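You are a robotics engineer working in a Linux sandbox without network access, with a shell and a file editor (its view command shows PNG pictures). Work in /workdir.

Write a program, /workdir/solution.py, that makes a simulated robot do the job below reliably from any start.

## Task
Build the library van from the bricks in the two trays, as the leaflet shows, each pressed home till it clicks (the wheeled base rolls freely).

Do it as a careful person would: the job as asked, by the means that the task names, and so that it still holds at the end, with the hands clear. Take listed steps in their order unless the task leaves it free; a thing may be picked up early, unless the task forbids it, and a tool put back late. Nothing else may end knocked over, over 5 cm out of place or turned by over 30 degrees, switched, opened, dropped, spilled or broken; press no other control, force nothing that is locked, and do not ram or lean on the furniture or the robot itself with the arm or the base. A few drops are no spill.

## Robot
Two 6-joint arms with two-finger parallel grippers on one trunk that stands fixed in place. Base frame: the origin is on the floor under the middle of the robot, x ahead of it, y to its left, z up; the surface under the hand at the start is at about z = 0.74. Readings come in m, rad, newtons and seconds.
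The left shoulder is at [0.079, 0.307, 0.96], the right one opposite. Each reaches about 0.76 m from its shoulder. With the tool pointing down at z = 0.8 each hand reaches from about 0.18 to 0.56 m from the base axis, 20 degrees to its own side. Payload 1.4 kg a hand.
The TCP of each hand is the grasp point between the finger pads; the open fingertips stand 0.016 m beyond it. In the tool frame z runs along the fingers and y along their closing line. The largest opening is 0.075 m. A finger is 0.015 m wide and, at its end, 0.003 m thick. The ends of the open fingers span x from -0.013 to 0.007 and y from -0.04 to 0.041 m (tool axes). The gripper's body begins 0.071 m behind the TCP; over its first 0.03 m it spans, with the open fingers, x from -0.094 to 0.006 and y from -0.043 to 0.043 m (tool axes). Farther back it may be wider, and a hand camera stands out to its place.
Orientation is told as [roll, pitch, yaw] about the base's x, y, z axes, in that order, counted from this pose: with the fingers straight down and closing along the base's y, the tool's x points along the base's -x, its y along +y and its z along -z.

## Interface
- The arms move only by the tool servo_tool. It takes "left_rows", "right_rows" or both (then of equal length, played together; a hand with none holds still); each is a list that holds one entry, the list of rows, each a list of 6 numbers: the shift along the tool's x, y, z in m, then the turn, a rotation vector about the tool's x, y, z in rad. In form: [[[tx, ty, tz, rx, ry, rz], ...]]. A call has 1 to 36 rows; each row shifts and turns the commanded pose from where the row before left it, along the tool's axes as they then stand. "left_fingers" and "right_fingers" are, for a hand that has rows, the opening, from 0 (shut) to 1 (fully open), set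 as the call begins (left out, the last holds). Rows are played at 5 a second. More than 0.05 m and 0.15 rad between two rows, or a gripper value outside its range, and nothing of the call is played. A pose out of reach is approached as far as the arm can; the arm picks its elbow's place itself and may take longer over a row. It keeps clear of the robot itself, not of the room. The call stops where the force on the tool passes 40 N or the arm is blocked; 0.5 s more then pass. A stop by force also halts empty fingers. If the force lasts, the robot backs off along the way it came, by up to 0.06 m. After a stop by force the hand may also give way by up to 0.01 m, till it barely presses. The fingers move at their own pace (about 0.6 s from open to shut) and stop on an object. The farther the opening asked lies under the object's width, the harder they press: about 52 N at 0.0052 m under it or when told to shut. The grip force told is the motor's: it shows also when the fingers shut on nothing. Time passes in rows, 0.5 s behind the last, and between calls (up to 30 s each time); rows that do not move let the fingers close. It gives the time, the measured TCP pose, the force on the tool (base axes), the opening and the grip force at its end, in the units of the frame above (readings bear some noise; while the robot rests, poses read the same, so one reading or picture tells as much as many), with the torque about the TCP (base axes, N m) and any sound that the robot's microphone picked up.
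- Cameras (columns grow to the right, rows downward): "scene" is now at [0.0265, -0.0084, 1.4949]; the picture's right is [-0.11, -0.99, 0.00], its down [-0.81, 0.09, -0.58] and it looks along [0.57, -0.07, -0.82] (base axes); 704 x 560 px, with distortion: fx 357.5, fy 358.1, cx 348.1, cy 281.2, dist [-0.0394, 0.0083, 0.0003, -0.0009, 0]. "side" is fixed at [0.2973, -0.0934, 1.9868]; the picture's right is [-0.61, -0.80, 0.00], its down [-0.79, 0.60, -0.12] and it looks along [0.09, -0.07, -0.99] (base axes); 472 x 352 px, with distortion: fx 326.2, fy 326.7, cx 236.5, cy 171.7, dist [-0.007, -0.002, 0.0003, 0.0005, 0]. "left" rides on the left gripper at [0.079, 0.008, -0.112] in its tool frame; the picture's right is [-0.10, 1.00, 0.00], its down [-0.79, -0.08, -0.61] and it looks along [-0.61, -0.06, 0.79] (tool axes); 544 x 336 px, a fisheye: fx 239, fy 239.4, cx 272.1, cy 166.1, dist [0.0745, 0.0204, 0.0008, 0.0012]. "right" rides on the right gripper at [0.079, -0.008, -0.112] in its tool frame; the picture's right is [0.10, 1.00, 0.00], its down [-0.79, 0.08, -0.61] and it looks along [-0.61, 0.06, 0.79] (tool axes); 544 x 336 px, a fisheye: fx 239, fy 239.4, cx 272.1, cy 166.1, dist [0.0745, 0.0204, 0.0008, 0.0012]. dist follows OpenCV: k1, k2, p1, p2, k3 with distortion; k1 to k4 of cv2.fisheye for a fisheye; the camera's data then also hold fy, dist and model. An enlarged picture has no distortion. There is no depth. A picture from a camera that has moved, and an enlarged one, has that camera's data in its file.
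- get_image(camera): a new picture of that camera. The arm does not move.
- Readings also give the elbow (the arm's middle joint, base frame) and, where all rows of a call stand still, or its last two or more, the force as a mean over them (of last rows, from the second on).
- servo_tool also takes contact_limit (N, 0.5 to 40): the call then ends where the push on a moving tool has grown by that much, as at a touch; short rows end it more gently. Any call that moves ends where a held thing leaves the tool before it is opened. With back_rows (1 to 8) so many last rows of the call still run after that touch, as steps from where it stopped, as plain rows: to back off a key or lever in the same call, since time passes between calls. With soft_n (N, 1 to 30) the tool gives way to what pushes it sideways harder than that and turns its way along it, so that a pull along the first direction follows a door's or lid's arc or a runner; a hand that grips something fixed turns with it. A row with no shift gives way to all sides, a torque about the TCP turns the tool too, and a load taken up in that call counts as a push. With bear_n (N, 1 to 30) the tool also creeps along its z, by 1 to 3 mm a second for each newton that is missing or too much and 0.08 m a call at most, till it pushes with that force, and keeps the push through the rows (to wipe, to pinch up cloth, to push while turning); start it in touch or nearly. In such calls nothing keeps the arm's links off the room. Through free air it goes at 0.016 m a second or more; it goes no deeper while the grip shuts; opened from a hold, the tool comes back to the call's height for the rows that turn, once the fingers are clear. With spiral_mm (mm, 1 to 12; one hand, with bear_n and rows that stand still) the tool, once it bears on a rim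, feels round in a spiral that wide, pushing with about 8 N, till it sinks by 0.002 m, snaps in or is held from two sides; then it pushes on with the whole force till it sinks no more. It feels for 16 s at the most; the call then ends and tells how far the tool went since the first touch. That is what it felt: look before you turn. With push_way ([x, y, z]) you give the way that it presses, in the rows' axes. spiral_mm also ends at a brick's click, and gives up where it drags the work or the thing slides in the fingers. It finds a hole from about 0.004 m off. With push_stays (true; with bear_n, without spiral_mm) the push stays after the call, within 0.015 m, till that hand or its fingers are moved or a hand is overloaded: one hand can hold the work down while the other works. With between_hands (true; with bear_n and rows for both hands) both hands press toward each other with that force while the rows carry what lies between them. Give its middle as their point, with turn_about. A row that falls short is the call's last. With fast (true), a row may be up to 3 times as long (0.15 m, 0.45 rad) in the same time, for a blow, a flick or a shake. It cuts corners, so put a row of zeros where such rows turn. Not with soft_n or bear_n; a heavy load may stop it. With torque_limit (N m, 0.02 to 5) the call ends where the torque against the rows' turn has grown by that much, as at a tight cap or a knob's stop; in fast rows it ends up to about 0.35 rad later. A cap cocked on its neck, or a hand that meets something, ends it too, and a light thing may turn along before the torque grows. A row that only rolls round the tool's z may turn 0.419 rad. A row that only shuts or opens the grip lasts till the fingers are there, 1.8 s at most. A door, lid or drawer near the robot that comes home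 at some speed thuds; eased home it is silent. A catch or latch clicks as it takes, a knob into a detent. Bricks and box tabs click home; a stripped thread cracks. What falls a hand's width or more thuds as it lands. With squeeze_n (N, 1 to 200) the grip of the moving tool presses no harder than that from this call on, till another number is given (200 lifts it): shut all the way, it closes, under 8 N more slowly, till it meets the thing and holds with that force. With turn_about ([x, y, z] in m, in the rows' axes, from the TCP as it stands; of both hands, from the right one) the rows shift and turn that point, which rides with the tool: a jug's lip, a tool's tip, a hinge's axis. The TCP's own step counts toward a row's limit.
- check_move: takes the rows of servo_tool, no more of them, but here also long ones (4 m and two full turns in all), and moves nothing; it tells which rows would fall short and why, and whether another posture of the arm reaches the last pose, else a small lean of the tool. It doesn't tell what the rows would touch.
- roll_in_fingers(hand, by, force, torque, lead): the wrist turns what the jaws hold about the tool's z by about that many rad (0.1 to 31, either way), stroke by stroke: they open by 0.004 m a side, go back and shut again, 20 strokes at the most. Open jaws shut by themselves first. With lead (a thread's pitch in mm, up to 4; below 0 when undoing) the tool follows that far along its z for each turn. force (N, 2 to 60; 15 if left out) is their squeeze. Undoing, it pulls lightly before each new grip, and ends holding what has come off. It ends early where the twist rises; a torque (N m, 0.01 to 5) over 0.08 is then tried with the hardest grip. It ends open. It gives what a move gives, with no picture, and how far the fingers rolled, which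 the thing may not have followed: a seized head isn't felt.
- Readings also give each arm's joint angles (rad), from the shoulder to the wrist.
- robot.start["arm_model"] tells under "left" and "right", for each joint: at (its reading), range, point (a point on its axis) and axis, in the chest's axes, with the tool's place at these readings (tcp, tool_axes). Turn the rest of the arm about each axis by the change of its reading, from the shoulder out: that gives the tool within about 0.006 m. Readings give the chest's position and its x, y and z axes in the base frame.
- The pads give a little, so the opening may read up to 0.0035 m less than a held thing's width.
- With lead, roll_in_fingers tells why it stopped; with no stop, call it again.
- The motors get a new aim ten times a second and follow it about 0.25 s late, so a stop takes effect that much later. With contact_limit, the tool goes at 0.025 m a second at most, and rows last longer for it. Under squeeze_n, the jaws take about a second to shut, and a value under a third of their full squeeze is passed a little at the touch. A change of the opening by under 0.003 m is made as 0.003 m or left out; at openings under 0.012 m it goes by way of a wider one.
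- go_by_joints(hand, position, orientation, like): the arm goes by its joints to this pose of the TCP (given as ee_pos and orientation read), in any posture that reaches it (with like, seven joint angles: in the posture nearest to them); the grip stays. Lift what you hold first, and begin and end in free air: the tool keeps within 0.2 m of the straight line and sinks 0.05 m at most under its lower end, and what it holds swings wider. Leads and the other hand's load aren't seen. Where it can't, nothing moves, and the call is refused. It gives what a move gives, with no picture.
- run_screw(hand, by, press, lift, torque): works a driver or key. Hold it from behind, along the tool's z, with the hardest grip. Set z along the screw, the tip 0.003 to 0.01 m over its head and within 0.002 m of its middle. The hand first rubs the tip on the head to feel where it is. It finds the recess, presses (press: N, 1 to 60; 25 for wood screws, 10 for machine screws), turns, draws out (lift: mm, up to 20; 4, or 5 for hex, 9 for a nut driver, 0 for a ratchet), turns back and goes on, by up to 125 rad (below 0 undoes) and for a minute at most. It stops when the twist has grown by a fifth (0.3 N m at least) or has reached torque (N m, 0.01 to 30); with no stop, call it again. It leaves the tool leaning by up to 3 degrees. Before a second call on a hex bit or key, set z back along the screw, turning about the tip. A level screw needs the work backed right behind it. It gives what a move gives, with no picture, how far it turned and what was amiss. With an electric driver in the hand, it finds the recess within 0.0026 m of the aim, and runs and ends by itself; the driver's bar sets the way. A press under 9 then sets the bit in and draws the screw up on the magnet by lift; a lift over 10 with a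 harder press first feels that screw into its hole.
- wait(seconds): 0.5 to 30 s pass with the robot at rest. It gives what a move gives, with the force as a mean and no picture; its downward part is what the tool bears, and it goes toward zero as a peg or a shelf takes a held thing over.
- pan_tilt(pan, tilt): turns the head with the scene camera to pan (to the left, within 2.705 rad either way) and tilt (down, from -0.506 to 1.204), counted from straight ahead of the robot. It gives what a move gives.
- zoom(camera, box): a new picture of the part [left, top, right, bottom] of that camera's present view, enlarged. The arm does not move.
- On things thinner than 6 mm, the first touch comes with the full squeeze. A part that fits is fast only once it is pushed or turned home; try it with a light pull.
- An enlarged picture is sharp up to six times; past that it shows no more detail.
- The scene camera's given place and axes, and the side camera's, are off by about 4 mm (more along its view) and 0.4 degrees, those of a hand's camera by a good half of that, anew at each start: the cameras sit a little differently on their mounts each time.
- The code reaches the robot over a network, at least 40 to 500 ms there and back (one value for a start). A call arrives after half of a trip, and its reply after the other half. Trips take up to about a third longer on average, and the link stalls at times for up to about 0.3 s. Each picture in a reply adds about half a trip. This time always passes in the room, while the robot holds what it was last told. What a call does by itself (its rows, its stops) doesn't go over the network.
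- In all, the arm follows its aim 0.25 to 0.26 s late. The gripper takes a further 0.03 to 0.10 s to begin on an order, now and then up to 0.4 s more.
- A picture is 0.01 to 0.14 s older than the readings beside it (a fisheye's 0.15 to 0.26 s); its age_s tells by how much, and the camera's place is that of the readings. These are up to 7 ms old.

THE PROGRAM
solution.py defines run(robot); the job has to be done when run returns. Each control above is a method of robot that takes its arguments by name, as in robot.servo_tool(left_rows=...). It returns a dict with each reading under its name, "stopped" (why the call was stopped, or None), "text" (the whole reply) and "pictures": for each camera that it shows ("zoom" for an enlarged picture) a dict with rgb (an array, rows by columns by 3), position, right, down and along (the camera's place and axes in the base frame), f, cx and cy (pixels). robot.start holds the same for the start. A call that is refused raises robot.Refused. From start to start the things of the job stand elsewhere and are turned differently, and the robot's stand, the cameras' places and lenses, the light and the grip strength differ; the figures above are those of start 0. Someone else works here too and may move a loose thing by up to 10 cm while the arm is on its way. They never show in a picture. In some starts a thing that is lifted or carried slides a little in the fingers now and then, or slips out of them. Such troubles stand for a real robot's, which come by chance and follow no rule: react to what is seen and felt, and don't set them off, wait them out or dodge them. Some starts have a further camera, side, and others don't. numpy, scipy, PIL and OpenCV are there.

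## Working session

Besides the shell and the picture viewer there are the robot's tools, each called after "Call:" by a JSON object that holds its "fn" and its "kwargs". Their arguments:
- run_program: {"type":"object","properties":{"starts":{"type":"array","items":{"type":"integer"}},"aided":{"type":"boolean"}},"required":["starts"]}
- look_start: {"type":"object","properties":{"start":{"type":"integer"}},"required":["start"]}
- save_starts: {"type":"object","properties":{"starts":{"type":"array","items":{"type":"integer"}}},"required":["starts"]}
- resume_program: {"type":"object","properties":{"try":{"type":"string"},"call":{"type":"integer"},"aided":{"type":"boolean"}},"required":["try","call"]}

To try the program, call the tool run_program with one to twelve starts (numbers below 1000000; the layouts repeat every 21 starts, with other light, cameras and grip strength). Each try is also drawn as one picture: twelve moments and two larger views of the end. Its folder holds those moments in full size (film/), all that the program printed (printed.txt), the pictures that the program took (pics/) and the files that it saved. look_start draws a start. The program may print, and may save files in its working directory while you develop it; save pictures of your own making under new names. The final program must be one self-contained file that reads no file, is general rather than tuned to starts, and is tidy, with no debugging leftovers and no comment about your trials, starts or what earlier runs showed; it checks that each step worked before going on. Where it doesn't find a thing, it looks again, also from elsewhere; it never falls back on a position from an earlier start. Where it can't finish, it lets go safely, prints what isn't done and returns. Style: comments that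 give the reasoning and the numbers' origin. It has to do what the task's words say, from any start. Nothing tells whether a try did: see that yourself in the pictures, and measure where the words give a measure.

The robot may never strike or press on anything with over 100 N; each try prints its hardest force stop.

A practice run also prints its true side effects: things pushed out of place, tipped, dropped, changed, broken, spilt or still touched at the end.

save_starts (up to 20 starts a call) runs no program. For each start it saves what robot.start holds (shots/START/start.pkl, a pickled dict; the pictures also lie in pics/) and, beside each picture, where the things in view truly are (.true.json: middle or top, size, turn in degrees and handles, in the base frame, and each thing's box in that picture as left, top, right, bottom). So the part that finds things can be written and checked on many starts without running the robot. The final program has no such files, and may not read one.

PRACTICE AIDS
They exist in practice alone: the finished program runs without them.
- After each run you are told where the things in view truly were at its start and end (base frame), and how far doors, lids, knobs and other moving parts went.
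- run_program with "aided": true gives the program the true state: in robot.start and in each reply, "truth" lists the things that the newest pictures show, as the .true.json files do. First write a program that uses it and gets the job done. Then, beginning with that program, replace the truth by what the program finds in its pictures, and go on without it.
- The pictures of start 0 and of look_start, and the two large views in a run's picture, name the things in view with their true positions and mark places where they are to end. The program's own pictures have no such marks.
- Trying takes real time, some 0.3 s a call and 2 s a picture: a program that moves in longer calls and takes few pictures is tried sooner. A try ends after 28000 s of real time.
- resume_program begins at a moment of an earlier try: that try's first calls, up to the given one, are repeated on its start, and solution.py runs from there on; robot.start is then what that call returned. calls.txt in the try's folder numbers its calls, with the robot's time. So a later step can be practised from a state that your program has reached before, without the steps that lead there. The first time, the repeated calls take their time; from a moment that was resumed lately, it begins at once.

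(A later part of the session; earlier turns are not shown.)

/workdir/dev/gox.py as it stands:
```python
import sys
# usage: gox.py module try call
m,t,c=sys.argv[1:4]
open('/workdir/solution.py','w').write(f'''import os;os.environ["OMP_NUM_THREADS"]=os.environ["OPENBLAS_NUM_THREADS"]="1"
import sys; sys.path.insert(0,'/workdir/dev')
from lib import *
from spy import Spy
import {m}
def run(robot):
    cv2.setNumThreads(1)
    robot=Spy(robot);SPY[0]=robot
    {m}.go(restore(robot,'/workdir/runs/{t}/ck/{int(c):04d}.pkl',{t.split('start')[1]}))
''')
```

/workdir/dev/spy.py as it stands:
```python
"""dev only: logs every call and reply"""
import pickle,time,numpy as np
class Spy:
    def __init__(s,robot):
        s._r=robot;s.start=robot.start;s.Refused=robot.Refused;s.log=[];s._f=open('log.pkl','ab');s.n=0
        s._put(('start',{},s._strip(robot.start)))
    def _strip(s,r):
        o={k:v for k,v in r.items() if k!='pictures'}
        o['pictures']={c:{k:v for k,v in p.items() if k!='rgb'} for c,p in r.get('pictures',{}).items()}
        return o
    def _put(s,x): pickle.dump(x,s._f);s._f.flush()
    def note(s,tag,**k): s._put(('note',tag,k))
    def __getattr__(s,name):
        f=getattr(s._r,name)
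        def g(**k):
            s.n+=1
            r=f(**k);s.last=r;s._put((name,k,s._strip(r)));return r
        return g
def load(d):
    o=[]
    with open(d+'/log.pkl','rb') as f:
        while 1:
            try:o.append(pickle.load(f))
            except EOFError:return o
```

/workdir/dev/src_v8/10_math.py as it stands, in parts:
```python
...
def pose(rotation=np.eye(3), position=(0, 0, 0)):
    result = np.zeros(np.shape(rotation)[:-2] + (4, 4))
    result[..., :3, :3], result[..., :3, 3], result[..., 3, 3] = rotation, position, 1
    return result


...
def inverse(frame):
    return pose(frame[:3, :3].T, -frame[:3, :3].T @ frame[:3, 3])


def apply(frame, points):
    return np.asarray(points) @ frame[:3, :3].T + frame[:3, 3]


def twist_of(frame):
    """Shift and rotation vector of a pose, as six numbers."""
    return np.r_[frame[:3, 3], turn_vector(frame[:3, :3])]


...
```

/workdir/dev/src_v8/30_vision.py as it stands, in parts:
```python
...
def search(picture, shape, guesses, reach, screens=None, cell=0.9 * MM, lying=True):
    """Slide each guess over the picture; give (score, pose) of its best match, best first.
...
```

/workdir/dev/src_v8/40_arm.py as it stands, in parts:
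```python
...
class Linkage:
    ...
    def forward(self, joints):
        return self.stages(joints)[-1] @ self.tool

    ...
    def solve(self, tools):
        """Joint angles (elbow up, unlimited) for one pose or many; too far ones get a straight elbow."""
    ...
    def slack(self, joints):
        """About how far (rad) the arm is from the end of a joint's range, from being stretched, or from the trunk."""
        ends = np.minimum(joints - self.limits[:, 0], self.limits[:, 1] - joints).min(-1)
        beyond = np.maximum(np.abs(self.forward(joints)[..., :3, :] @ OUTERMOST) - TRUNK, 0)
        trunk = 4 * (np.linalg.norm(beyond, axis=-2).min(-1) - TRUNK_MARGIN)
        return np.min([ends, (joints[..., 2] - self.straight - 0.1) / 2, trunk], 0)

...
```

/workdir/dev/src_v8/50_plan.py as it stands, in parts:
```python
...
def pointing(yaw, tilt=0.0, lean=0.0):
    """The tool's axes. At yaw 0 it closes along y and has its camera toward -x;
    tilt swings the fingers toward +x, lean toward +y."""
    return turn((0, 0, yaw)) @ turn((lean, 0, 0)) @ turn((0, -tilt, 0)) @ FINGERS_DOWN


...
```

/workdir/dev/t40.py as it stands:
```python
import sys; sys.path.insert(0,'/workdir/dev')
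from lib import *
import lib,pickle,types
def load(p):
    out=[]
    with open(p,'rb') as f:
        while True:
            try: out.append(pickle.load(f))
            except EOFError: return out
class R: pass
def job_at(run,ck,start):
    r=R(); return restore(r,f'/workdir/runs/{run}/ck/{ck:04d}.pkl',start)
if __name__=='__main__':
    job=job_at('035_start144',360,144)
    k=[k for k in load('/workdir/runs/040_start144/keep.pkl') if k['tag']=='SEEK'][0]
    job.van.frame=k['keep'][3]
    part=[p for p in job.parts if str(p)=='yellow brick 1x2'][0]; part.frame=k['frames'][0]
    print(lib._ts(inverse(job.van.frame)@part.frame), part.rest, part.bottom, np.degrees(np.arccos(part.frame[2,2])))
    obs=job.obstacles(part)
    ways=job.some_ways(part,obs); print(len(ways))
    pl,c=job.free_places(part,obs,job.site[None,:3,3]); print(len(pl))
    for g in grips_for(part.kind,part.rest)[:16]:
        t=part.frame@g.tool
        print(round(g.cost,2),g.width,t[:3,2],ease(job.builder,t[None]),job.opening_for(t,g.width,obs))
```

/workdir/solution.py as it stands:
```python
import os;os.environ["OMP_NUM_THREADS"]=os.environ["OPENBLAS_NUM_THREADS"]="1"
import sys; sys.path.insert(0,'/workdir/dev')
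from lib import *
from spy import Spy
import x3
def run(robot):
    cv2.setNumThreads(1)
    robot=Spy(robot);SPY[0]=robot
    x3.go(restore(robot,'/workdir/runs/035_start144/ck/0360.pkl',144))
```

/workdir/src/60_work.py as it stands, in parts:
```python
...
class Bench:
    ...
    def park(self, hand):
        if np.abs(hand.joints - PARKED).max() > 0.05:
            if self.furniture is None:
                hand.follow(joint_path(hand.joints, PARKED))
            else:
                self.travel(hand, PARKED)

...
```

```bash
cd /workdir; cat src/40_arm.py; cat src/25_gripper.py
```

```text
# ---------------------------------------------------------------------------
# Arms
# ---------------------------------------------------------------------------

FINGERS_DOWN = np.diag([-1.0, 1.0, -1.0])
JOINTS = [0, 1, 3, 4, 5, 6]         # the third of the seven readings is no joint
SHOULDER, WRIST = 1, [3, 4, 5]      # among those six

# The joints' figures (rad) come from moving each one slowly to and fro.
PRE_SLIDING = 2.5e-3    # travel over which a joint's friction builds up
RUN_UP = 0.018          # travel after which it slides steadily, and so stops where it is meant to
BACKLASH = np.array([3.7, 1.5, 0.3, 0.8, 2.0, 1.5]) * 1e-3      # half the play of each gear
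# N m per rad, from how far the command has to lead for a given force.
STIFFNESS = np.array([80.0, 80.0, 80.0, 10.0, 10.0, 10.0])

# check_move shows where the arm would meet the robot itself: when it swings inward
# or folds its elbow past these angles, and when the camera, the back of the
# gripper or the fingertips (tool's axes) come too near the trunk's upper corner.
INMOST_SWING, TIGHTEST_ELBOW = 1.26, 2.61
OUTERMOST = np.array([(0.1, 0, -0.11, 1), (-0.09, 0, -0.07, 1), (0, 0, FINGERTIP, 1)]).T
TRUNK, TRUNK_MARGIN = np.array([[0.16], [0.4], [0.76]]), 0.067


class Trouble(Exception):
    """A step did not work out."""


class Rethink(Trouble):
    """A closer look has shown that a plan won't do; all is still where it is thought to be."""


class Linkage:
    """Forward and inverse kinematics from the robot's arm model."""

    def __init__(self, start, hand):
        model = start["arm_model"][hand]
        chest = np.array(start["chest position"]).round(2)
        self.at = np.array(model["at"])[JOINTS]
        self.limits = np.array(model["range"])[JOINTS]
        self.points = np.array(model["point"])[JOINTS] + chest
        self.axes = np.array([unit(model["axis"][joint]) for joint in JOINTS])
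        self.tool = axes_pose(model["tool_axes"], np.array(model["tcp"]) + chest)
        # The last two axes cross in the wrist point, which lies in the plane of
        # the three parallel joints.
        self.wrist = self.points[4] + self.axes[4] * (self.axes[4] @ (self.points[5] - self.points[4]))
        self.wrist_in_tool = apply(inverse(self.tool), self.wrist)
        self.outward = np.cross(self.axes[1], (0, 0, 1))
        self.upper = self.in_plane(self.points[2] - self.points[1])
        self.fore = self.in_plane(self.points[3] - self.points[2])
        self.straight = self.at[2] - np.angle(self.fore / self.upper)
        self.limits[0, 1], self.limits[2] = INMOST_SWING, (self.straight + 0.05, TIGHTEST_ELBOW)

    def in_plane(self, vector):
        """A vector of the arm's plane as a complex number whose angle grows with the joints'."""
        return vector[..., 2] + 1j * (vector @ self.outward)

    def stages(self, joints):
        """How these joint angles (one set or many) move each link, from the trunk to the tool."""
        frames = [np.eye(4)]
        for axis, point, angle in zip(self.axes, self.points, np.moveaxis(joints - self.at, -1, 0)):
            rotation = turns(axis, angle)
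            frames.append(frames[-1] @ pose(rotation, point - rotation @ point))
        return frames

    def forward(self, joints):
        return self.stages(joints)[-1] @ self.tool

    def chain(self, joints):
        """The tool's pose, and each joint's axis and a point on it."""
        *frames, last = self.stages(joints)
        return (last @ self.tool, np.array([frame[:3, :3] @ axis for frame, axis in zip(frames, self.axes)]),
                np.array([apply(frame, point) for frame, point in zip(frames, self.points)]))

    def jacobian(self, joints, in_tool):
        """Speed of a point that rides on the tool (rows 0-2) and its turn (rows 3-5) per joint."""
        tool, axes, points = self.chain(joints)
        return np.vstack([np.cross(axes, apply(tool, in_tool) - points).T, axes.T])

    def solve(self, tools):
        """Joint angles (elbow up, unlimited) for one pose or many; too far ones get a straight elbow."""
        origin, pitch_axis, rotations = self.points[0], self.axes[1], tools[..., :3, :3]
        wrist = rotations @ self.wrist_in_tool + tools[..., :3, 3] - origin
        swing = wrap(np.arctan2(wrist[..., 1], wrist[..., 0]) - math.atan2(self.outward[1], self.outward[0]))
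        back = turns((0, 0, 1), -swing)
        change = back @ rotations @ self.tool[:3, :3].T
        roll_axis = change @ self.axes[5]
        sense = np.sign(np.cross(self.axes[4], self.axes[5]) @ pitch_axis)
        side = sense * (np.arcsin(np.clip(roll_axis @ pitch_axis, -1, 1)) - math.asin(self.axes[5] @ pitch_axis))
        sideways = turns(self.axes[4], side)
        pitch = np.angle(self.in_plane(roll_axis) / self.in_plane(sideways @ self.axes[5]))
        pitched = turns(pitch_axis, pitch)
        rolled = np.swapaxes(pitched @ sideways, -1, -2) @ change @ self.axes[4]
        roll = np.arctan2(rolled @ np.cross(self.axes[5], self.axes[4]), rolled @ self.axes[4])
        span = self.in_plane((back @ wrist[..., None])[..., 0] + origin - self.points[1]
                             + pitched @ (self.points[3] - self.wrist))
        upper, fore = abs(self.upper), abs(self.fore)
        bend = np.arccos(np.clip((abs(span) ** 2 - upper ** 2 - fore ** 2) / (2 * upper * fore), -1, 1))
        shoulder = np.angle(span / (upper + fore * np.exp(1j * bend)) / self.upper)
        elbow = self.straight + bend - self.at[2]
        joints = self.at + np.stack([swing * self.axes[0][2], shoulder, elbow,
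                                     pitch - shoulder - elbow, side, roll], -1)
        joints[..., [3, 5]] = wrap(joints[..., [3, 5]])
        return joints

    def slack(self, joints):
        """About how far (rad) the arm is from the end of a joint's range, from being stretched, or from the trunk."""
        ends = np.minimum(joints - self.limits[:, 0], self.limits[:, 1] - joints).min(-1)
        beyond = np.maximum(np.abs(self.forward(joints)[..., :3, :] @ OUTERMOST) - TRUNK, 0)
        trunk = 4 * (np.linalg.norm(beyond, axis=-2).min(-1) - TRUNK_MARGIN)
        return np.min([ends, (joints[..., 2] - self.straight - 0.1) / 2, trunk], 0)

    def sway(self, joints):
        """How far the tool wanders by itself: an elbow that is bent by under 0.85 rad does not hold still."""
        return np.maximum(0, 0.85 - (joints[..., 2] - self.straight)) * 5 * MM

    def reach(self, point):
        """Level distance from the shoulder's upright axis."""
        return np.linalg.norm((point - self.points[0])[..., :2], axis=-1)

    def dead_band(self, joints):
        """How far a command leads a sliding joint: its friction, which grows with its load, over its stiffness."""
        tool = self.forward(joints)
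        slant = np.linalg.norm(tool[:2, 2])
        return np.array([8.5, 5.5 + 44 * self.reach(tool[:3, 3]), 13.5 + 4 * slant,
                         12.8 + 9 * slant, 13.4, 11.5]) * 1e-3


class Arm:
    """One arm, driven joint by joint with the joints' friction and play allowed for."""

    def __init__(self, robot, hand, sounds):
        self.robot, self.name, self.sounds = robot, hand, sounds
        self.link = Linkage(robot.start, hand)
        self.motors = np.array(robot.start[hand + "_joint angles"])[JOINTS]
        self.play = np.zeros(6)             # motor minus link
        self.aim = self.motors              # the commanded joint angles, as far as they are known
        self.read(robot.start)

    @property
    def joints(self):
        return self.motors - self.play

    def read(self, reply):
        motors = np.array(reply[self.name + "_joint angles"])[JOINTS]
        self.play = np.clip(self.play + motors - self.motors, -BACKLASH, BACKLASH)
        self.motors, self.stopped = motors, reply.get("stopped")
        self.force = np.array(reply[self.name + "_contact_force"])
        self.opening = reply[self.name + "_grip_width"]
        self.sounds += re.findall("click|pop", str(reply.get("heard")))
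        if reply.get("heard"): note("HEARD", what=str(reply.get("heard")))

    def rows_to(self, aims):
        """Rows that lead the command through these joint angles."""
        rows, last = [], self.link.forward(self.aim)
        for aim in aims:
            step = twist_of(inverse(last) @ self.link.forward(aim))
            parts = math.ceil(max(np.linalg.norm(step[:3]) / 0.045, np.linalg.norm(step[3:]) / 0.135, 1e-6))
            for part in range(1, parts + 1):
                tool = self.link.forward(self.aim + (aim - self.aim) * part / parts)
                rows.append([float(x) for x in twist_of(inverse(last) @ tool)])
                last = tool
            self.aim = np.array(aim)
        return rows

    def command(self, aims, fingers=None):
        """Play these commands. A stop leaves the command near the arm, and is a Trouble."""
        rows = self.rows_to(aims)
        options = {} if fingers is None else {self.name + "_fingers": float(np.clip(fingers / FULL_OPENING, 0, 1))}
        for first in range(0, len(rows), 36):
            try:
                self.read(self.robot.servo_tool(**{self.name + "_rows": [rows[first:first + 36]]}, **options))
            except self.robot.Refused as refusal:
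                self.stopped = str(refusal)
            if self.stopped:
                self.aim = self.motors
                note("STOPPED", why=self.stopped)
                raise Trouble(f"the {self.name} arm was stopped: {self.stopped}")

    def set_fingers(self, opening):
        self.command([self.aim] * 4, opening)

    def follow(self, path, fingers=None, free=True):
        """Go through these joint angles, each command ahead by the joint's play and dead band.

        At the end the commands fall back into the middle of their bands, where the joints stay put.
        """
        joints, play, lead = self.joints, self.play, self.aim - self.motors
        aims, run = [], np.zeros(6)
        for point in np.clip(path, *self.link.limits.T):
            step, band = point - joints, self.link.dead_band(point)
            lead = np.clip(lead + step / PRE_SLIDING * band, -band, band)
            play = np.clip(play + step / PRE_SLIDING * 2 * BACKLASH, -BACKLASH, BACKLASH)
            run = np.where(step * run < 0, 0, run) + step
            joints = point
            aims.append(point + play + lead)
        self.command(aims + [aims[-1]] * 2 + [joints + play], fingers)
        # Where a joint slid freely, its rest tells where the command truly was.
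        slid = np.abs(run) > 0.7 * RUN_UP
        self.play = np.where(slid, play, self.play)
        miss = self.motors - (joints + play)
        if free:
            self.aim = self.aim + slid * miss * np.clip(np.abs(miss) / 0.016, 0.25, 1)

    def settle(self, goal, ways, fingers=None):
        """Bring joints to the goal with a run-up in the given ways (+1 or -1; 0 stays as it is)."""
        start = self.joints
        goal = np.where(ways == 0, start, goal)
        back = goal - ways * np.maximum(RUN_UP, (goal - start) * ways)
        self.follow(joint_path(start, back) + [back] + list(np.linspace(back, goal, 5)[1:]), fingers)


def eased(count):
    """Shares of a way that starts and ends slowly."""
    return (1 - np.cos(np.linspace(0, math.pi, count + 1)[1:])) / 2


def joint_path(start, *stations):
    path = []
    for goal in stations:
        path += [start + (goal - start) * t for t in eased(int(np.abs(goal - start).max() / 0.1) + 2)]
        start = goal
    return path

# ---------------------------------------------------------------------------
# The gripper, in the tool's axes
# ---------------------------------------------------------------------------

FULL_OPENING = 0.075
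NOTHING_HELD = 8 * MM       # half the width of the narrowest part
FINGERTIP = 16 * MM
# Sections of a finger in mm: distance behind its tip, thickness, and how far it
# reaches along -x. It ends at x = 6 on the camera's side. Measured with the
# other hand's camera.
FINGER = np.array([(0, 3, 7), (15, 5.5, 21), (28, 10, 33), (55, 26, 58), (87, 26, 88)]) * MM
FINGER_FRONT = 6 * MM
HOUSING = [box_corners((-0.094, -0.052, -0.10), (0.008, 0.052, -0.071)),
           box_corners((-0.078, -0.034, -0.20), (-0.01, 0.034, -0.10)),
           box_corners((-0.01, -0.014, -0.128), (0.07, 0.014, -0.112)),     # the camera's stalk
           box_corners((0.066, -0.026, -0.138), (0.104, 0.026, -0.102))]    # the camera


def finger_sections(opening, side):
    """Four corners for each section: inner front, outer front, outer back, inner back."""
    return np.array([[(x, side * (opening / 2 + y), FINGERTIP - behind)
                      for x, y in ((FINGER_FRONT, 0), (FINGER_FRONT, thick), (-back, thick), (-back, 0))]
                     for behind, thick, back in FINGER])


def make_fingers(opening):
    hulls, edges = [], []
    for side in (-1, 1):
        sections = finger_sections(opening, side)
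        hulls += [np.vstack(pair) for pair in zip(sections, sections[1:])]
        edges += [line(a[corner], b[corner]) for a, b in zip(sections[:2], sections[1:]) for corner in (1, 3)]
        edges += [line(sections[0, 0], sections[0, corner]) for corner in (1, 3)]
    return Shape(hulls, edges)
```

```bash
cd /workdir; python - <<'E'
import sys; sys.path.insert(0,'dev')
from spy import load
import numpy as np
np.set_printoptions(precision=3,suppress=True)
L=load('runs/041_start144')
for n in list(range(629,640))+list(range(654,664)):
    name,k,r=L[n-360]
    if name=='servo_tool':
        print(n,name,np.array(r['right_ee_pos']),np.array(r['right_orientation']),np.array(r['right_joint angles']),r['text'][:200].replace('\n',' ') if 'short' in r['text'] or 'reach' in r['text'] else '')
    else:
        print(n,name,[np.array(p['position']) for p in r['pictures'].values()])
print(L[635-360][2]['text'])
E
```

```text
629 servo_tool [0.235 0.163 0.824] [ 0.07  -0.323  0.274] [1.213 0.845 0.    1.243 0.803 1.787 0.901] 
630 zoom [array([0.133, 0.118, 0.904])]
631 servo_tool [0.249 0.168 0.798] [ 0.079 -0.321  0.267] [1.187 0.916 0.    1.222 0.742 1.775 0.88 ] 
632 zoom [array([0.148, 0.123, 0.878])]
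633 servo_tool [0.246 0.17  0.798] [ 0.08  -0.326  0.267] [1.196 0.916 0.    1.22  0.74  1.78  0.887] 
634 zoom [array([0.145, 0.125, 0.878])]
635 servo_tool [0.248 0.172 0.797] [ 0.091 -0.333  0.264] [1.196 0.916 0.    1.22  0.728 1.78  0.887] time: 1758.9 left_ee_pos: [0.294, 0.4286, 1.0532] left_orientation: [0.002, -0.324, 0.499] left_contact_force: [-1.1, -0.6, -1.9] left_torque: [0.01, 0.01, -0.06] left_grip_width: 0.0746 left_grasp_fo
636 servo_tool [0.248 0.173 0.797] [ 0.093 -0.333  0.264] [1.196 0.916 0.    1.222 0.726 1.778 0.887] time: 1760.2 left_ee_pos: [0.294, 0.4286, 1.0532] left_orientation: [0.002, -0.324, 0.499] left_contact_force: [-1.3, -1.6, -0.8] left_torque: [-0.03, -0.02, -0.04] left_grip_width: 0.0746 left_grasp_
637 servo_tool [0.248 0.173 0.797] [ 0.093 -0.333  0.264] [1.196 0.916 0.    1.222 0.726 1.778 0.887] time: 1761.4 left_ee_pos: [0.294, 0.4286, 1.0532] left_orientation: [0.002, -0.324, 0.499] left_contact_force: [-0.7, 0.0, -1.6] left_torque: [-0.02, -0.02, -0.04] left_grip_width: 0.0746 left_grasp_f
638 servo_tool [0.248 0.173 0.797] [ 0.093 -0.333  0.264] [1.196 0.916 0.    1.222 0.726 1.778 0.887] time: 1762.6 left_ee_pos: [0.294, 0.4286, 1.0532] left_orientation: [0.002, -0.324, 0.499] left_contact_force: [-1.3, -0.4, -1.0] left_torque: [0.01, -0.01, -0.01] left_grip_width: 0.0746 left_grasp_f
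639 servo_tool [0.248 0.173 0.797] [ 0.093 -0.333  0.264] [1.196 0.916 0.    1.222 0.726 1.778 0.887] time: 1763.8 left_ee_pos: [0.294, 0.4286, 1.0532] left_orientation: [0.002, -0.324, 0.499] left_contact_force: [-1.4, -0.2, -0.9] left_torque: [0.0, 0.01, -0.01] left_grip_width: 0.0746 left_grasp_for
654 servo_tool [ 0.293 -0.429  1.054] [ 0.009 -0.316 -0.501] [-0.511 -0.106  0.     1.621  1.311  1.559 -0.009] 
655 servo_tool [0.238 0.167 0.818] [ 0.08  -0.298 -0.002] [1.21  0.901 0.    1.161 0.895 1.819 1.176] 
656 zoom [array([0.13 , 0.151, 0.901])]
657 servo_tool [0.249 0.169 0.8  ] [ 0.092 -0.297 -0.003] [1.187 0.937 0.    1.164 0.84  1.81  1.152] time: 1839.6 left_ee_pos: [0.2971, 0.4292, 1.0523] left_orientation: [0.0, -0.32, 0.506] left_contact_force: [0.2, -0.4, -0.3] left_torque: [0.02, 0.02, -0.01] left_grip_width: 0.0746 left_grasp_force
658 zoom [array([0.142, 0.152, 0.883])]
659 servo_tool [0.241 0.176 0.8  ] [ 0.112 -0.295  0.   ] [1.204 0.937 0.    1.164 0.826 1.803 1.162] time: 1842.3 left_ee_pos: [0.2971, 0.4293, 1.0523] left_orientation: [0.0, -0.32, 0.506] left_contact_force: [0.7, -1.9, 0.4] left_torque: [0.0, 0.03, -0.02] left_grip_width: 0.0746 left_grasp_force: 
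660 zoom [array([0.136, 0.157, 0.883])]
661 zoom [array([0.136, 0.156, 0.882])]
662 servo_tool [0.243 0.176 0.799] [ 0.112 -0.297  0.002] [1.201 0.939 0.    1.171 0.815 1.803 1.157] 
663 servo_tool [0.229 0.17  0.827] [ 0.086 -0.29   0.01 ] [1.225 0.887 0.    1.145 0.923 1.81  1.18 ] 
time: 1758.9
left_ee_pos: [0.294, 0.4286, 1.0532]
left_orientation: [0.002, -0.324, 0.499]
left_contact_force: [-1.1, -0.6, -1.9]
left_torque: [0.01, 0.01, -0.06]
left_grip_width: 0.0746
left_grasp_force: 0.0
left_joint angles: [-0.501, -0.112, 0.0, 1.63, 1.299, 1.573, -0.002]
left_elbow: [0.0522, 0.2949, 1.2222]
right_ee_pos: [0.2476, 0.1722, 0.7975]
right_orientation: [0.091, -0.333, 0.264]
right_contact_force: [0.0, 1.5, 1.3]
right_torque: [-0.01, 0.02, -0.03]
right_grip_width: 0.0408
right_grasp_force: 0.0
right_joint angles: [1.196, 0.916, 0.0, 1.22, 0.728, 1.78, 0.887]
right_elbow: [0.1442, -0.086, 1.1209]
right hand out of reach, approached as far as the arm can: row 2 (row 2: the arm would meet the robot's body; short by 0.005 m and 0.0 rad)
right joints allow a turn about the tool's z of: [1.047, 0.0]
chest position: [0.0002, 0.0001, 0.9599]
chest axes: [[1.0, 0.0, 0.0], [0.0, 1.0, 0.0], [0.0, 0.0, 1.0]]
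head pan, tilt: [0.002, 1.002]
```

View /workdir/runs/041_start144/film.png

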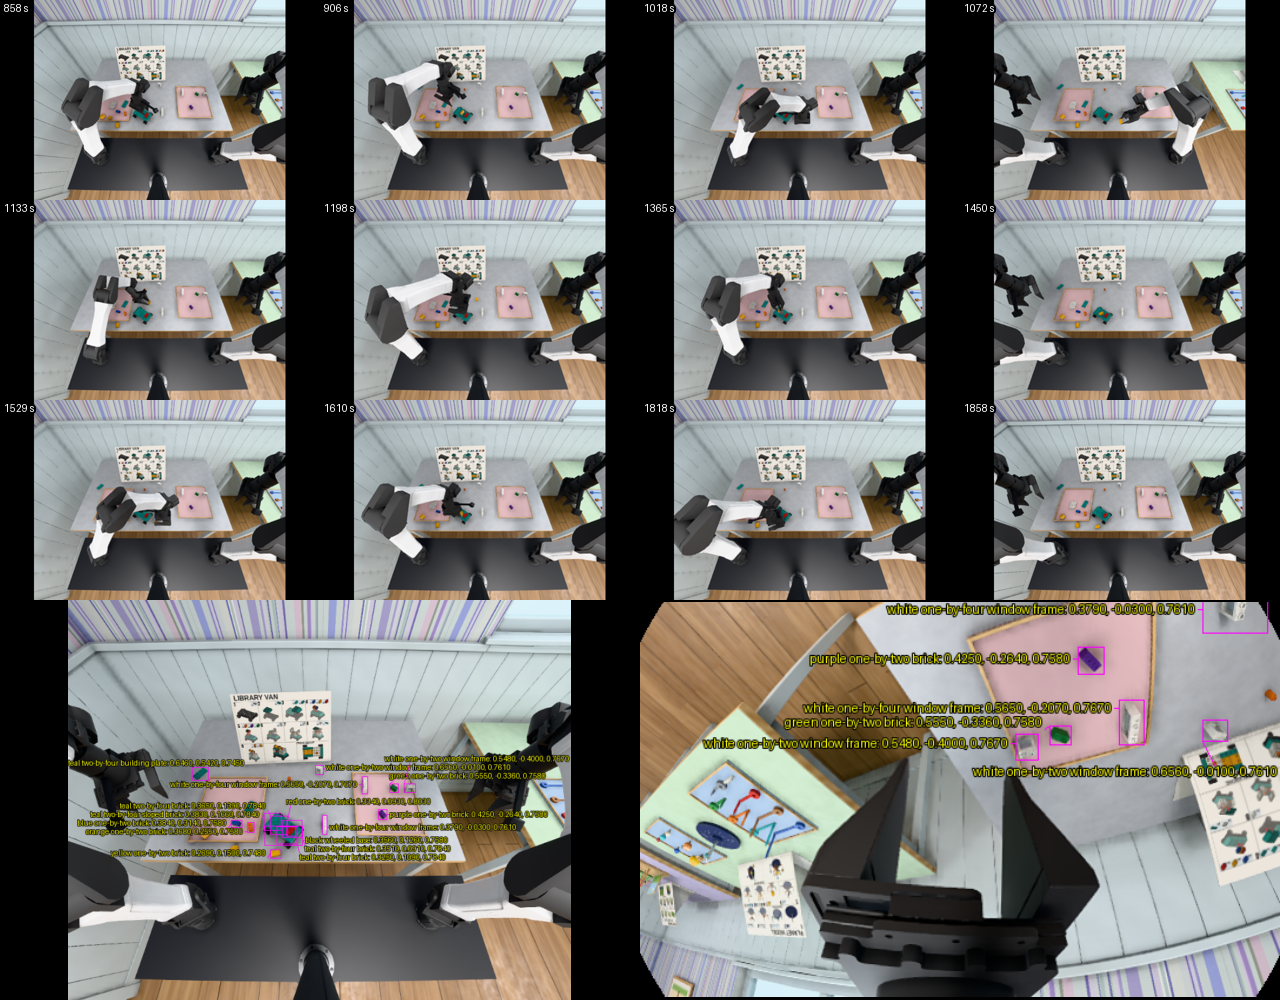

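```bash
cd /workdir; grep -ln "check_move" dev/*.py; grep -l "meet the robot" runs/03[3-5]*/log.pkl | tr '\n' ' '; python - <<'E'
import sys; sys.path.insert(0,'dev')
from spy import load
import numpy as np,glob,re
np.set_printoptions(precision=3,suppress=True)
for d in sorted(glob.glob('runs/03[2-5]*')):
    try:L=load(d)
    except Exception as e: continue
    hits=[(n,r) for n,(name,k,r) in enumerate(L) if name=='servo_tool' and 'out of reach' in r['text']]
    for n,r in hits[:4]:
        l=[l for l in r['text'].split('\n') if 'out of reach' in l][0]; h=l.split()[0]
        print(d[5:],n,len(hits),h,np.array(r[h+'_ee_pos']),np.array(r[h+'_orientation']),l[60:190])
E
```

```text
dev/e1.py
dev/e20.py
```

```bash
cd /workdir; cat > dev/x4.py <<'E'
from lib import *
import pickle
def go(job):
    rng=np.random.default_rng(1); out=[]
    for hand in job.hands:
        for h in job.hands: job.park(h)
        side=np.sign(hand.link.points[0,1]); n=0
        while n<130:
            x,y=rng.uniform(0.2,0.33),side*rng.uniform(-0.2,0.45)
            yaw,tilt,lean=rng.uniform(-180,180)*rng.choice([0.4,1]),rng.uniform(-30,50),rng.uniform(-10,10)
            tools=np.array([pose(pointing(yaw*DEG,tilt*DEG,lean*DEG),(x,y,z)) for z in np.arange(0.94,0.745,-0.008)])
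            J=hand.link.solve(tools)
            if np.minimum(J-hand.link.limits[:,0],hand.link.limits[:,1]-J).min()<0.02: continue
            n+=1
            way=[hand.link.forward(j) for j in np.linspace(hand.aim,J[0],8)]+list(tools[1:])
            rows=[[float(v) for v in twist_of(inverse(a)@b)] for a,b in zip(way,way[1:])]
            try: r=job.robot.check_move(**{hand.name+'_rows':[rows]})['text']
            except job.robot.Refused as e: r='REFUSED '+str(e)
            out.append((hand.name,way,[hand.link.solve(w) for w in way],r))
    pickle.dump(out,open('probe.pkl','wb'))
    for o in out[:6]: print(o[3][:400])
E
python dev/gox.py x4 035_start144 360
```

```text
(no output)
```

Call:
{"fn": "resume_program", "kwargs": {"try": "035_start144", "call": 360}}

```text
start 144: the program ran to its end; ended at 994 s after 261 calls; force stops 0; side effects: none; picture: runs/042_start144/film.png
truly, at the start (base frame, m): black wheeled base middle [0.504, 0.009, 0.758], turned -73.0 degrees; teal two-by-four brick middle [0.477, -0.391, 0.758], turned -175.0 degrees; teal two-by-four brick middle [0.373, -0.088, 0.752], turned -139.0 degrees; teal two-by-four brick middle [0.4, 0.046, 0.752], turned -68.0 degrees; teal two-by-four sloped brick middle [0.285, -0.014, 0.752], turned -99.0 degrees; red one-by-two brick middle [0.619, 0.04, 0.752], turned 91.0 degrees; yellow one-by-two brick middle [0.333, 0.365, 0.758], turned -56.0 degrees; blue one-by-two brick middle [0.377, 0.155, 0.752], turned -127.0 degrees; green one-by-two brick middle [0.555, -0.336, 0.758], turned -135.0 degrees; purple one-by-two brick middle [0.425, -0.264, 0.758], turned -150.0 degrees; orange one-by-two brick middle [0.368, 0.255, 0.758], turned 17.0 degrees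; white one-by-two window frame middle [0.656, -0.01, 0.761], turned 64.0 degrees; white one-by-two window frame middle [0.548, -0.4, 0.767], turned 87.0 degrees; white one-by-four window frame middle [0.565, -0.207, 0.767], turned -6.0 degrees; white one-by-four window frame middle [0.379, -0.03, 0.761], turned -1.0 degrees; teal two-by-four building plate middle [0.646, 0.542, 0.745], turned 147.0 degrees
truly, at the end (base frame, m): black wheeled base middle [0.355, 0.118, 0.758], turned -121.0 degrees; teal two-by-four brick middle [0.363, 0.132, 0.784], turned -31.0 degrees; teal two-by-four brick middle [0.352, 0.083, 0.784], turned 59.0 degrees; teal two-by-four brick middle [0.325, 0.099, 0.784], turned 59.0 degrees; teal two-by-four sloped brick middle [0.38, 0.159, 0.784], turned 59.0 degrees; red one-by-two brick middle [0.335, 0.084, 0.803], turned 148.0 degrees; yellow one-by-two brick middle [0.333, 0.365, 0.758], turned -56.0 degrees; blue one-by-two brick middle [0.384, 0.314, 0.758], turned -105.0 degrees; green one-by-two brick middle [0.555, -0.336, 0.758], turned -135.0 degrees; purple one-by-two brick middle [0.425, -0.264, 0.758], turned -150.0 degrees; orange one-by-two brick middle [0.368, 0.255, 0.758], turned 17.0 degrees; white one-by-two window frame middle [0.656, -0.01, 0.761], turned 64.0 degrees; white one-by-two window frame middle [0.548, -0.4, 0.767], turned 87.0 degrees; white one-by-four window frame middle [0.565, -0.207, 0.767], turned -6.0 degrees; white one-by-four window frame middle [0.379, -0.03, 0.761], turned -1.0 degrees; teal two-by-four building plate middle [0.646, 0.542, 0.745], turned 147.0 degrees
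every row is in reach
left hand would fall short: row 24, 25, 26, 27, 28, 29, 30, 31 (row 24: the arm would meet the robot's body; short by 0.009 m and 0.0 rad; no clear posture reaches the last pose from here; it does with the tool turned by [-0.384, 0.244, -0.262] rad about the base axes)
every row is in reach
every row is in reach
every row is in reach
every row is in reach
```

```bash
cd /workdir; cat > dev/t42.py <<'E'
import sys; sys.path.insert(0,'/workdir/dev')
from t40 import *
job=job_at('035_start144',360,144)
P=pickle.load(open('/workdir/runs/042_start144/probe.pkl','rb'))
H={h.name:h for h in job.hands}
rows=[]
for name,way,J,t in P:
    m=re.search(r'\(row (\d+): ([^;]*);',t)
    if m:
        i=int(m[1]); w=way[i]
        rows.append((m[2][-12:],i,name,round(float(H[name].link.slack(J[i])),3),apply(w,(0.079,0,-0.112)),apply(w,(-0.09,0,-0.07)),w[:3,3],w[:3,2],J[i][:3]))
for r in sorted(rows,key=lambda r:-r[3]): print(*r)
print(len(P),len(rows))
E
python dev/t42.py | cut -c1-190 | head -75
```

```text
robot's body 24 left 0.127 [0.326 0.016 0.918] [ 0.191 -0.082  0.869] [ 0.257 -0.016  0.804] [-0.063  0.154 -0.986] [1.133 0.73  1.566]
robot's body 23 left 0.106 [ 0.16  -0.076  0.866] [ 0.314 -0.015  0.918] [ 0.279 -0.036  0.812] [ 0.512  0.124 -0.85 ] [1.113 0.551 1.825]
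robot's body 24 right 0.105 [ 0.136 -0.029  0.865] [ 0.28  -0.117  0.907] [ 0.247 -0.083  0.804] [ 0.463 -0.142 -0.875] [0.996 0.188 2.396]
robot's body 28 left 0.1 [ 0.156 -0.086  0.859] [ 0.317 -0.022  0.863] [ 0.25  -0.04   0.772] [ 0.207  0.179 -0.962] [1.066 0.741 1.647]
robot's body 28 right 0.1 [ 0.171 -0.084  0.859] [ 0.344 -0.065  0.863] [ 0.276 -0.08   0.772] [ 0.267 -0.051 -0.962] [0.831 0.44  2.179]
robot's body 24 left 0.094 [0.158 0.021 0.863] [ 0.299 -0.07   0.908] [ 0.267 -0.036  0.804] [ 0.475 -0.159 -0.865] [1.121 0.481 1.997]
robot's body 27 left 0.094 [ 0.142 -0.088  0.863] [ 0.31  -0.135  0.874] [ 0.248 -0.115  0.78 ] [ 0.298 -0.057 -0.953] [1.166 0.835 1.439]
robot's body 22 left 0.094 [0.137 0.072 0.864] [0.259 0.178 0.929] [0.233 0.158 0.82 ] [ 0.426  0.402 -0.81 ] [0.961 0.098 2.445]
robot's body 30 right 0.092 [ 0.163 -0.012  0.855] [ 0.337 -0.012  0.838] [ 0.258 -0.012  0.756] [ 0.147 -0.001 -0.989] [0.925 0.615 1.963]
robot's body 20 left 0.089 [0.117 0.057 0.865] [0.264 0.1   0.948] [0.248 0.088 0.836] [ 0.669  0.115 -0.734] [1.119 0.061 2.458]
robot's body 24 left 0.088 [0.152 0.006 0.861] [ 0.292 -0.085  0.909] [ 0.252 -0.068  0.804] [ 0.376 -0.336 -0.863] [1.116 0.471 2.03 ]
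robot's body 27 left 0.088 [ 0.183 -0.155  0.858] [ 0.356 -0.149  0.876] [ 0.295 -0.162  0.78 ] [ 0.343 -0.107 -0.933] [1.11  0.97  1.196]
robot's body 21 left 0.086 [0.163 0.075 0.863] [0.32  0.078 0.938] [0.295 0.065 0.828] [ 0.635 -0.121 -0.763] [0.914 0.11  2.479]
robot's body 26 right 0.081 [0.139 0.097 0.858] [0.309 0.124 0.888] [0.255 0.122 0.788] [ 0.392  0.138 -0.91 ] [1.175 0.745 1.59 ]
robot's body 31 left 0.08 [0.17  0.24  0.859] [0.332 0.191 0.819] [0.247 0.217 0.748] [ 0.009 -0.001 -1.   ] [0.399 0.377 2.468]
robot's body 21 left 0.079 [ 0.154 -0.012  0.862] [0.303 0.034 0.939] [0.284 0.016 0.828] [ 0.651  0.069 -0.756] [1.092 0.315 2.175]
robot's body 21 right 0.079 [0.15  0.037 0.862] [ 0.281 -0.047  0.94 ] [ 0.26  -0.037  0.828] [ 0.532 -0.374 -0.76 ] [1.143 0.469 1.928]
robot's body 24 left 0.078 [ 0.179 -0.044  0.859] [ 0.346 -0.05   0.91 ] [ 0.304 -0.056  0.804] [ 0.511 -0.106 -0.853] [1.044 0.557 1.877]
robot's body 31 right 0.078 [ 0.175 -0.072  0.861] [ 0.317 -0.161  0.815] [ 0.246 -0.103  0.748] [ 0.047  0.113 -0.993] [0.622 0.414 2.426]
robot's body 20 right 0.078 [ 0.159 -0.061  0.863] [ 0.306 -0.026  0.949] [ 0.29  -0.029  0.836] [ 0.67   0.166 -0.724] [1.033 0.175 2.386]
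robot's body 26 right 0.077 [ 0.135 -0.095  0.858] [ 0.278 -0.     0.888] [ 0.239 -0.039  0.788] [ 0.401  0.125 -0.908] [1.068 0.324 2.301]
robot's body 19 left 0.072 [0.131 0.05  0.862] [0.274 0.079 0.958] [0.265 0.076 0.844] [ 0.724  0.129 -0.678] [1.128 0.119 2.388]
robot's body 21 right 0.067 [0.167 0.051 0.859] [0.313 0.101 0.939] [0.288 0.107 0.828] [ 0.571  0.354 -0.741] [1.139 0.505 1.953]
robot's body 29 right 0.065 [0.183 0.052 0.85 ] [ 0.302 -0.074  0.856] [ 0.252 -0.028  0.764] [ 0.151 -0.23  -0.961] [0.957 0.58  1.979]
robot's body 27 left 0.063 [0.147 0.165 0.862] [0.319 0.137 0.874] [0.255 0.148 0.78 ] [ 0.302 -0.049 -0.952] [0.681 0.163 2.547]
robot's body 23 left 0.06 [0.181 0.106 0.856] [0.334 0.158 0.921] [0.302 0.152 0.812] [ 0.541  0.24  -0.806] [0.759 0.144 2.45 ]
robot's body 31 left 0.054 [0.172 0.179 0.858] [0.312 0.083 0.82 ] [0.24  0.134 0.748] [ 0.025 -0.003 -1.   ] [0.732 0.467 2.303]
robot's body 27 left 0.054 [0.132 0.516 0.794] [0.234 0.416 0.894] [0.23  0.421 0.78 ] [ 0.545 -0.518 -0.66 ] [-1.079  0.326  2.517]
robot's body 28 right 0.053 [ 0.179 -0.021  0.849] [0.339 0.044 0.869] [0.284 0.02  0.772] [ 0.326  0.121 -0.937] [0.989 0.587 1.94 ]
robot's body 28 right 0.046 [ 0.277 -0.035  0.838] [0.203 0.119 0.872] [0.239 0.079 0.772] [-0.033  0.453 -0.891] [1.116 0.58  1.994]
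robot's body 28 left 0.039 [0.175 0.17  0.849] [0.27  0.026 0.869] [0.234 0.074 0.772] [ 0.161 -0.316 -0.935] [0.884 0.275 2.463]
robot's body 26 left 0.037 [0.134 0.119 0.867] [0.28  0.026 0.884] [0.23  0.062 0.788] [ 0.308 -0.145 -0.94 ] [0.995 0.264 2.37 ]
robot's body 22 left 0.037 [0.114 0.106 0.879] [ 0.236 -0.01   0.923] [0.213 0.032 0.82 ] [ 0.456 -0.211 -0.865] [1.19  0.165 2.372]
robot's body 22 left 0.034 [0.288 0.067 0.933] [ 0.142 -0.018  0.889] [0.221 0.026 0.82 ] [ 0.019 -0.014 -1.   ] [1.183 0.353 2.085]
robot's body 20 right 0.032 [0.139 0.07  0.864] [0.286 0.109 0.948] [0.265 0.115 0.836] [ 0.624  0.289 -0.726] [1.228 0.505 1.908]
robot's body 29 left 0.01 [ 0.13  -0.085  0.858] [ 0.3   -0.124  0.851] [ 0.227 -0.111  0.764] [ 0.186 -0.086 -0.979] [1.158 0.832 1.517]
robot's body 23 right 0.009 [ 0.233 -0.343  0.942] [ 0.193 -0.486  0.852] [ 0.218 -0.382  0.812] [ 0.042  0.296 -0.954] [-0.888  0.193  2.467]
robot's body 30 right 0.008 [ 0.15  -0.027  0.86 ] [0.303 0.051 0.834] [0.228 0.015 0.756] [ 0.069  0.065 -0.995] [1.028 0.668 1.871]
robot's body 27 right -0.004 [ 0.313 -0.014  0.87 ] [0.184 0.104 0.868] [0.23  0.047 0.78 ] [-0.246  0.068 -0.967] [1.114 0.731 1.63 ]
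robot's body 24 right -0.01 [ 0.103 -0.02   0.867] [ 0.252 -0.101  0.908] [ 0.21  -0.077  0.804] [ 0.414 -0.203 -0.888] [1.118 0.229 2.328]
robot's body 30 right -0.041 [ 0.122 -0.129  0.857] [ 0.294 -0.149  0.837] [ 0.215 -0.137  0.756] [ 0.13   0.021 -0.991] [0.72  0.278 2.545]
robot's body 27 left -0.072 [0.111 0.075 0.86 ] [0.267 0.15  0.874] [0.205 0.133 0.78 ] [ 0.229  0.252 -0.94 ] [0.923 0.239 2.44 ]
robot's body 26 left -0.083 [ 0.238 -0.008  0.801] [ 0.195 -0.144  0.902] [ 0.205 -0.14   0.788] [-0.139 -0.747 -0.65 ] [1.139 0.595 2.105]
260 43
```

```bash
cd /workdir; cat >> dev/t42.py <<'E'
print('----')
bad,good=[],[]
for name,way,J,t in P:
    m=re.search(r'\(row (\d+): ([^;]*);',t)
    i=int(m[1]) if m else len(way)
    if m: bad.append(way[i])
    good+=way[7:i]
bad,good=np.array(bad),np.array(good)
res=[]
for cam in [(0.09,0,-0.11),(0.1,0,-0.11),(0.08,0,-0.11)]:
  for back in [[(-0.09,0,-0.07)],[(-0.09,0.04,-0.07),(-0.09,-0.04,-0.07)],[(-0.09,0.06,-0.07),(-0.09,-0.06,-0.07)],[(-0.08,0.06,-0.06),(-0.08,-0.06,-0.06)],[(-0.06,0.06,-0.04),(-0.06,-0.06,-0.04)]]:
    O=np.c_[np.array([cam,*back,(0,0,FINGERTIP)]),np.ones(2+len(back))].T
    for X in (0.14,0.15,0.16,0.17,0.18):
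      for Z in (0.8,0.81,0.82,0.83,0.84):
       for Y in (0.4,0.45,0.5):
        T=np.array([[X],[Y],[Z]])
        d=lambda W: np.linalg.norm(np.maximum(np.abs(W[:,:3,:]@O)-T,0),axis=-2).min(-1)
        m=d(bad).max(); res.append(((d(good)<m).sum(),round(m,3),cam,back,X,Y,Z))
for r in sorted(res,key=lambda r:r[0])[:12]: print(r)
print(len(good))
E
python dev/t42.py | sed -n '/----/,$p'
```

```text
----
(np.int64(148), np.float64(0.037), (0.09, 0, -0.11), [(-0.06, 0.06, -0.04), (-0.06, -0.06, -0.04)], 0.14, 0.5, 0.84)
(np.int64(174), np.float64(0.042), (0.09, 0, -0.11), [(-0.06, 0.06, -0.04), (-0.06, -0.06, -0.04)], 0.14, 0.5, 0.83)
(np.int64(200), np.float64(0.032), (0.09, 0, -0.11), [(-0.06, 0.06, -0.04), (-0.06, -0.06, -0.04)], 0.15, 0.5, 0.84)
(np.int64(205), np.float64(0.028), (0.1, 0, -0.11), [(-0.06, 0.06, -0.04), (-0.06, -0.06, -0.04)], 0.15, 0.5, 0.84)
(np.int64(206), np.float64(0.045), (0.08, 0, -0.11), [(-0.08, 0.06, -0.06), (-0.08, -0.06, -0.06)], 0.14, 0.5, 0.84)
(np.int64(209), np.float64(0.037), (0.08, 0, -0.11), [(-0.06, 0.06, -0.04), (-0.06, -0.06, -0.04)], 0.15, 0.5, 0.84)
(np.int64(216), np.float64(0.04), (0.1, 0, -0.11), [(-0.06, 0.06, -0.04), (-0.06, -0.06, -0.04)], 0.14, 0.5, 0.83)
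(np.int64(233), np.float64(0.049), (0.08, 0, -0.11), [(-0.06, 0.06, -0.04), (-0.06, -0.06, -0.04)], 0.14, 0.5, 0.83)
(np.int64(235), np.float64(0.045), (0.08, 0, -0.11), [(-0.06, 0.06, -0.04), (-0.06, -0.06, -0.04)], 0.14, 0.5, 0.84)
(np.int64(240), np.float64(0.053), (0.08, 0, -0.11), [(-0.08, 0.06, -0.06), (-0.08, -0.06, -0.06)], 0.14, 0.5, 0.83)
(np.int64(243), np.float64(0.037), (0.1, 0, -0.11), [(-0.06, 0.06, -0.04), (-0.06, -0.06, -0.04)], 0.14, 0.5, 0.84)
(np.int64(248), np.float64(0.043), (0.09, 0, -0.11), [(-0.08, 0.06, -0.06), (-0.08, -0.06, -0.06)], 0.14, 0.5, 0.84)
6213
```

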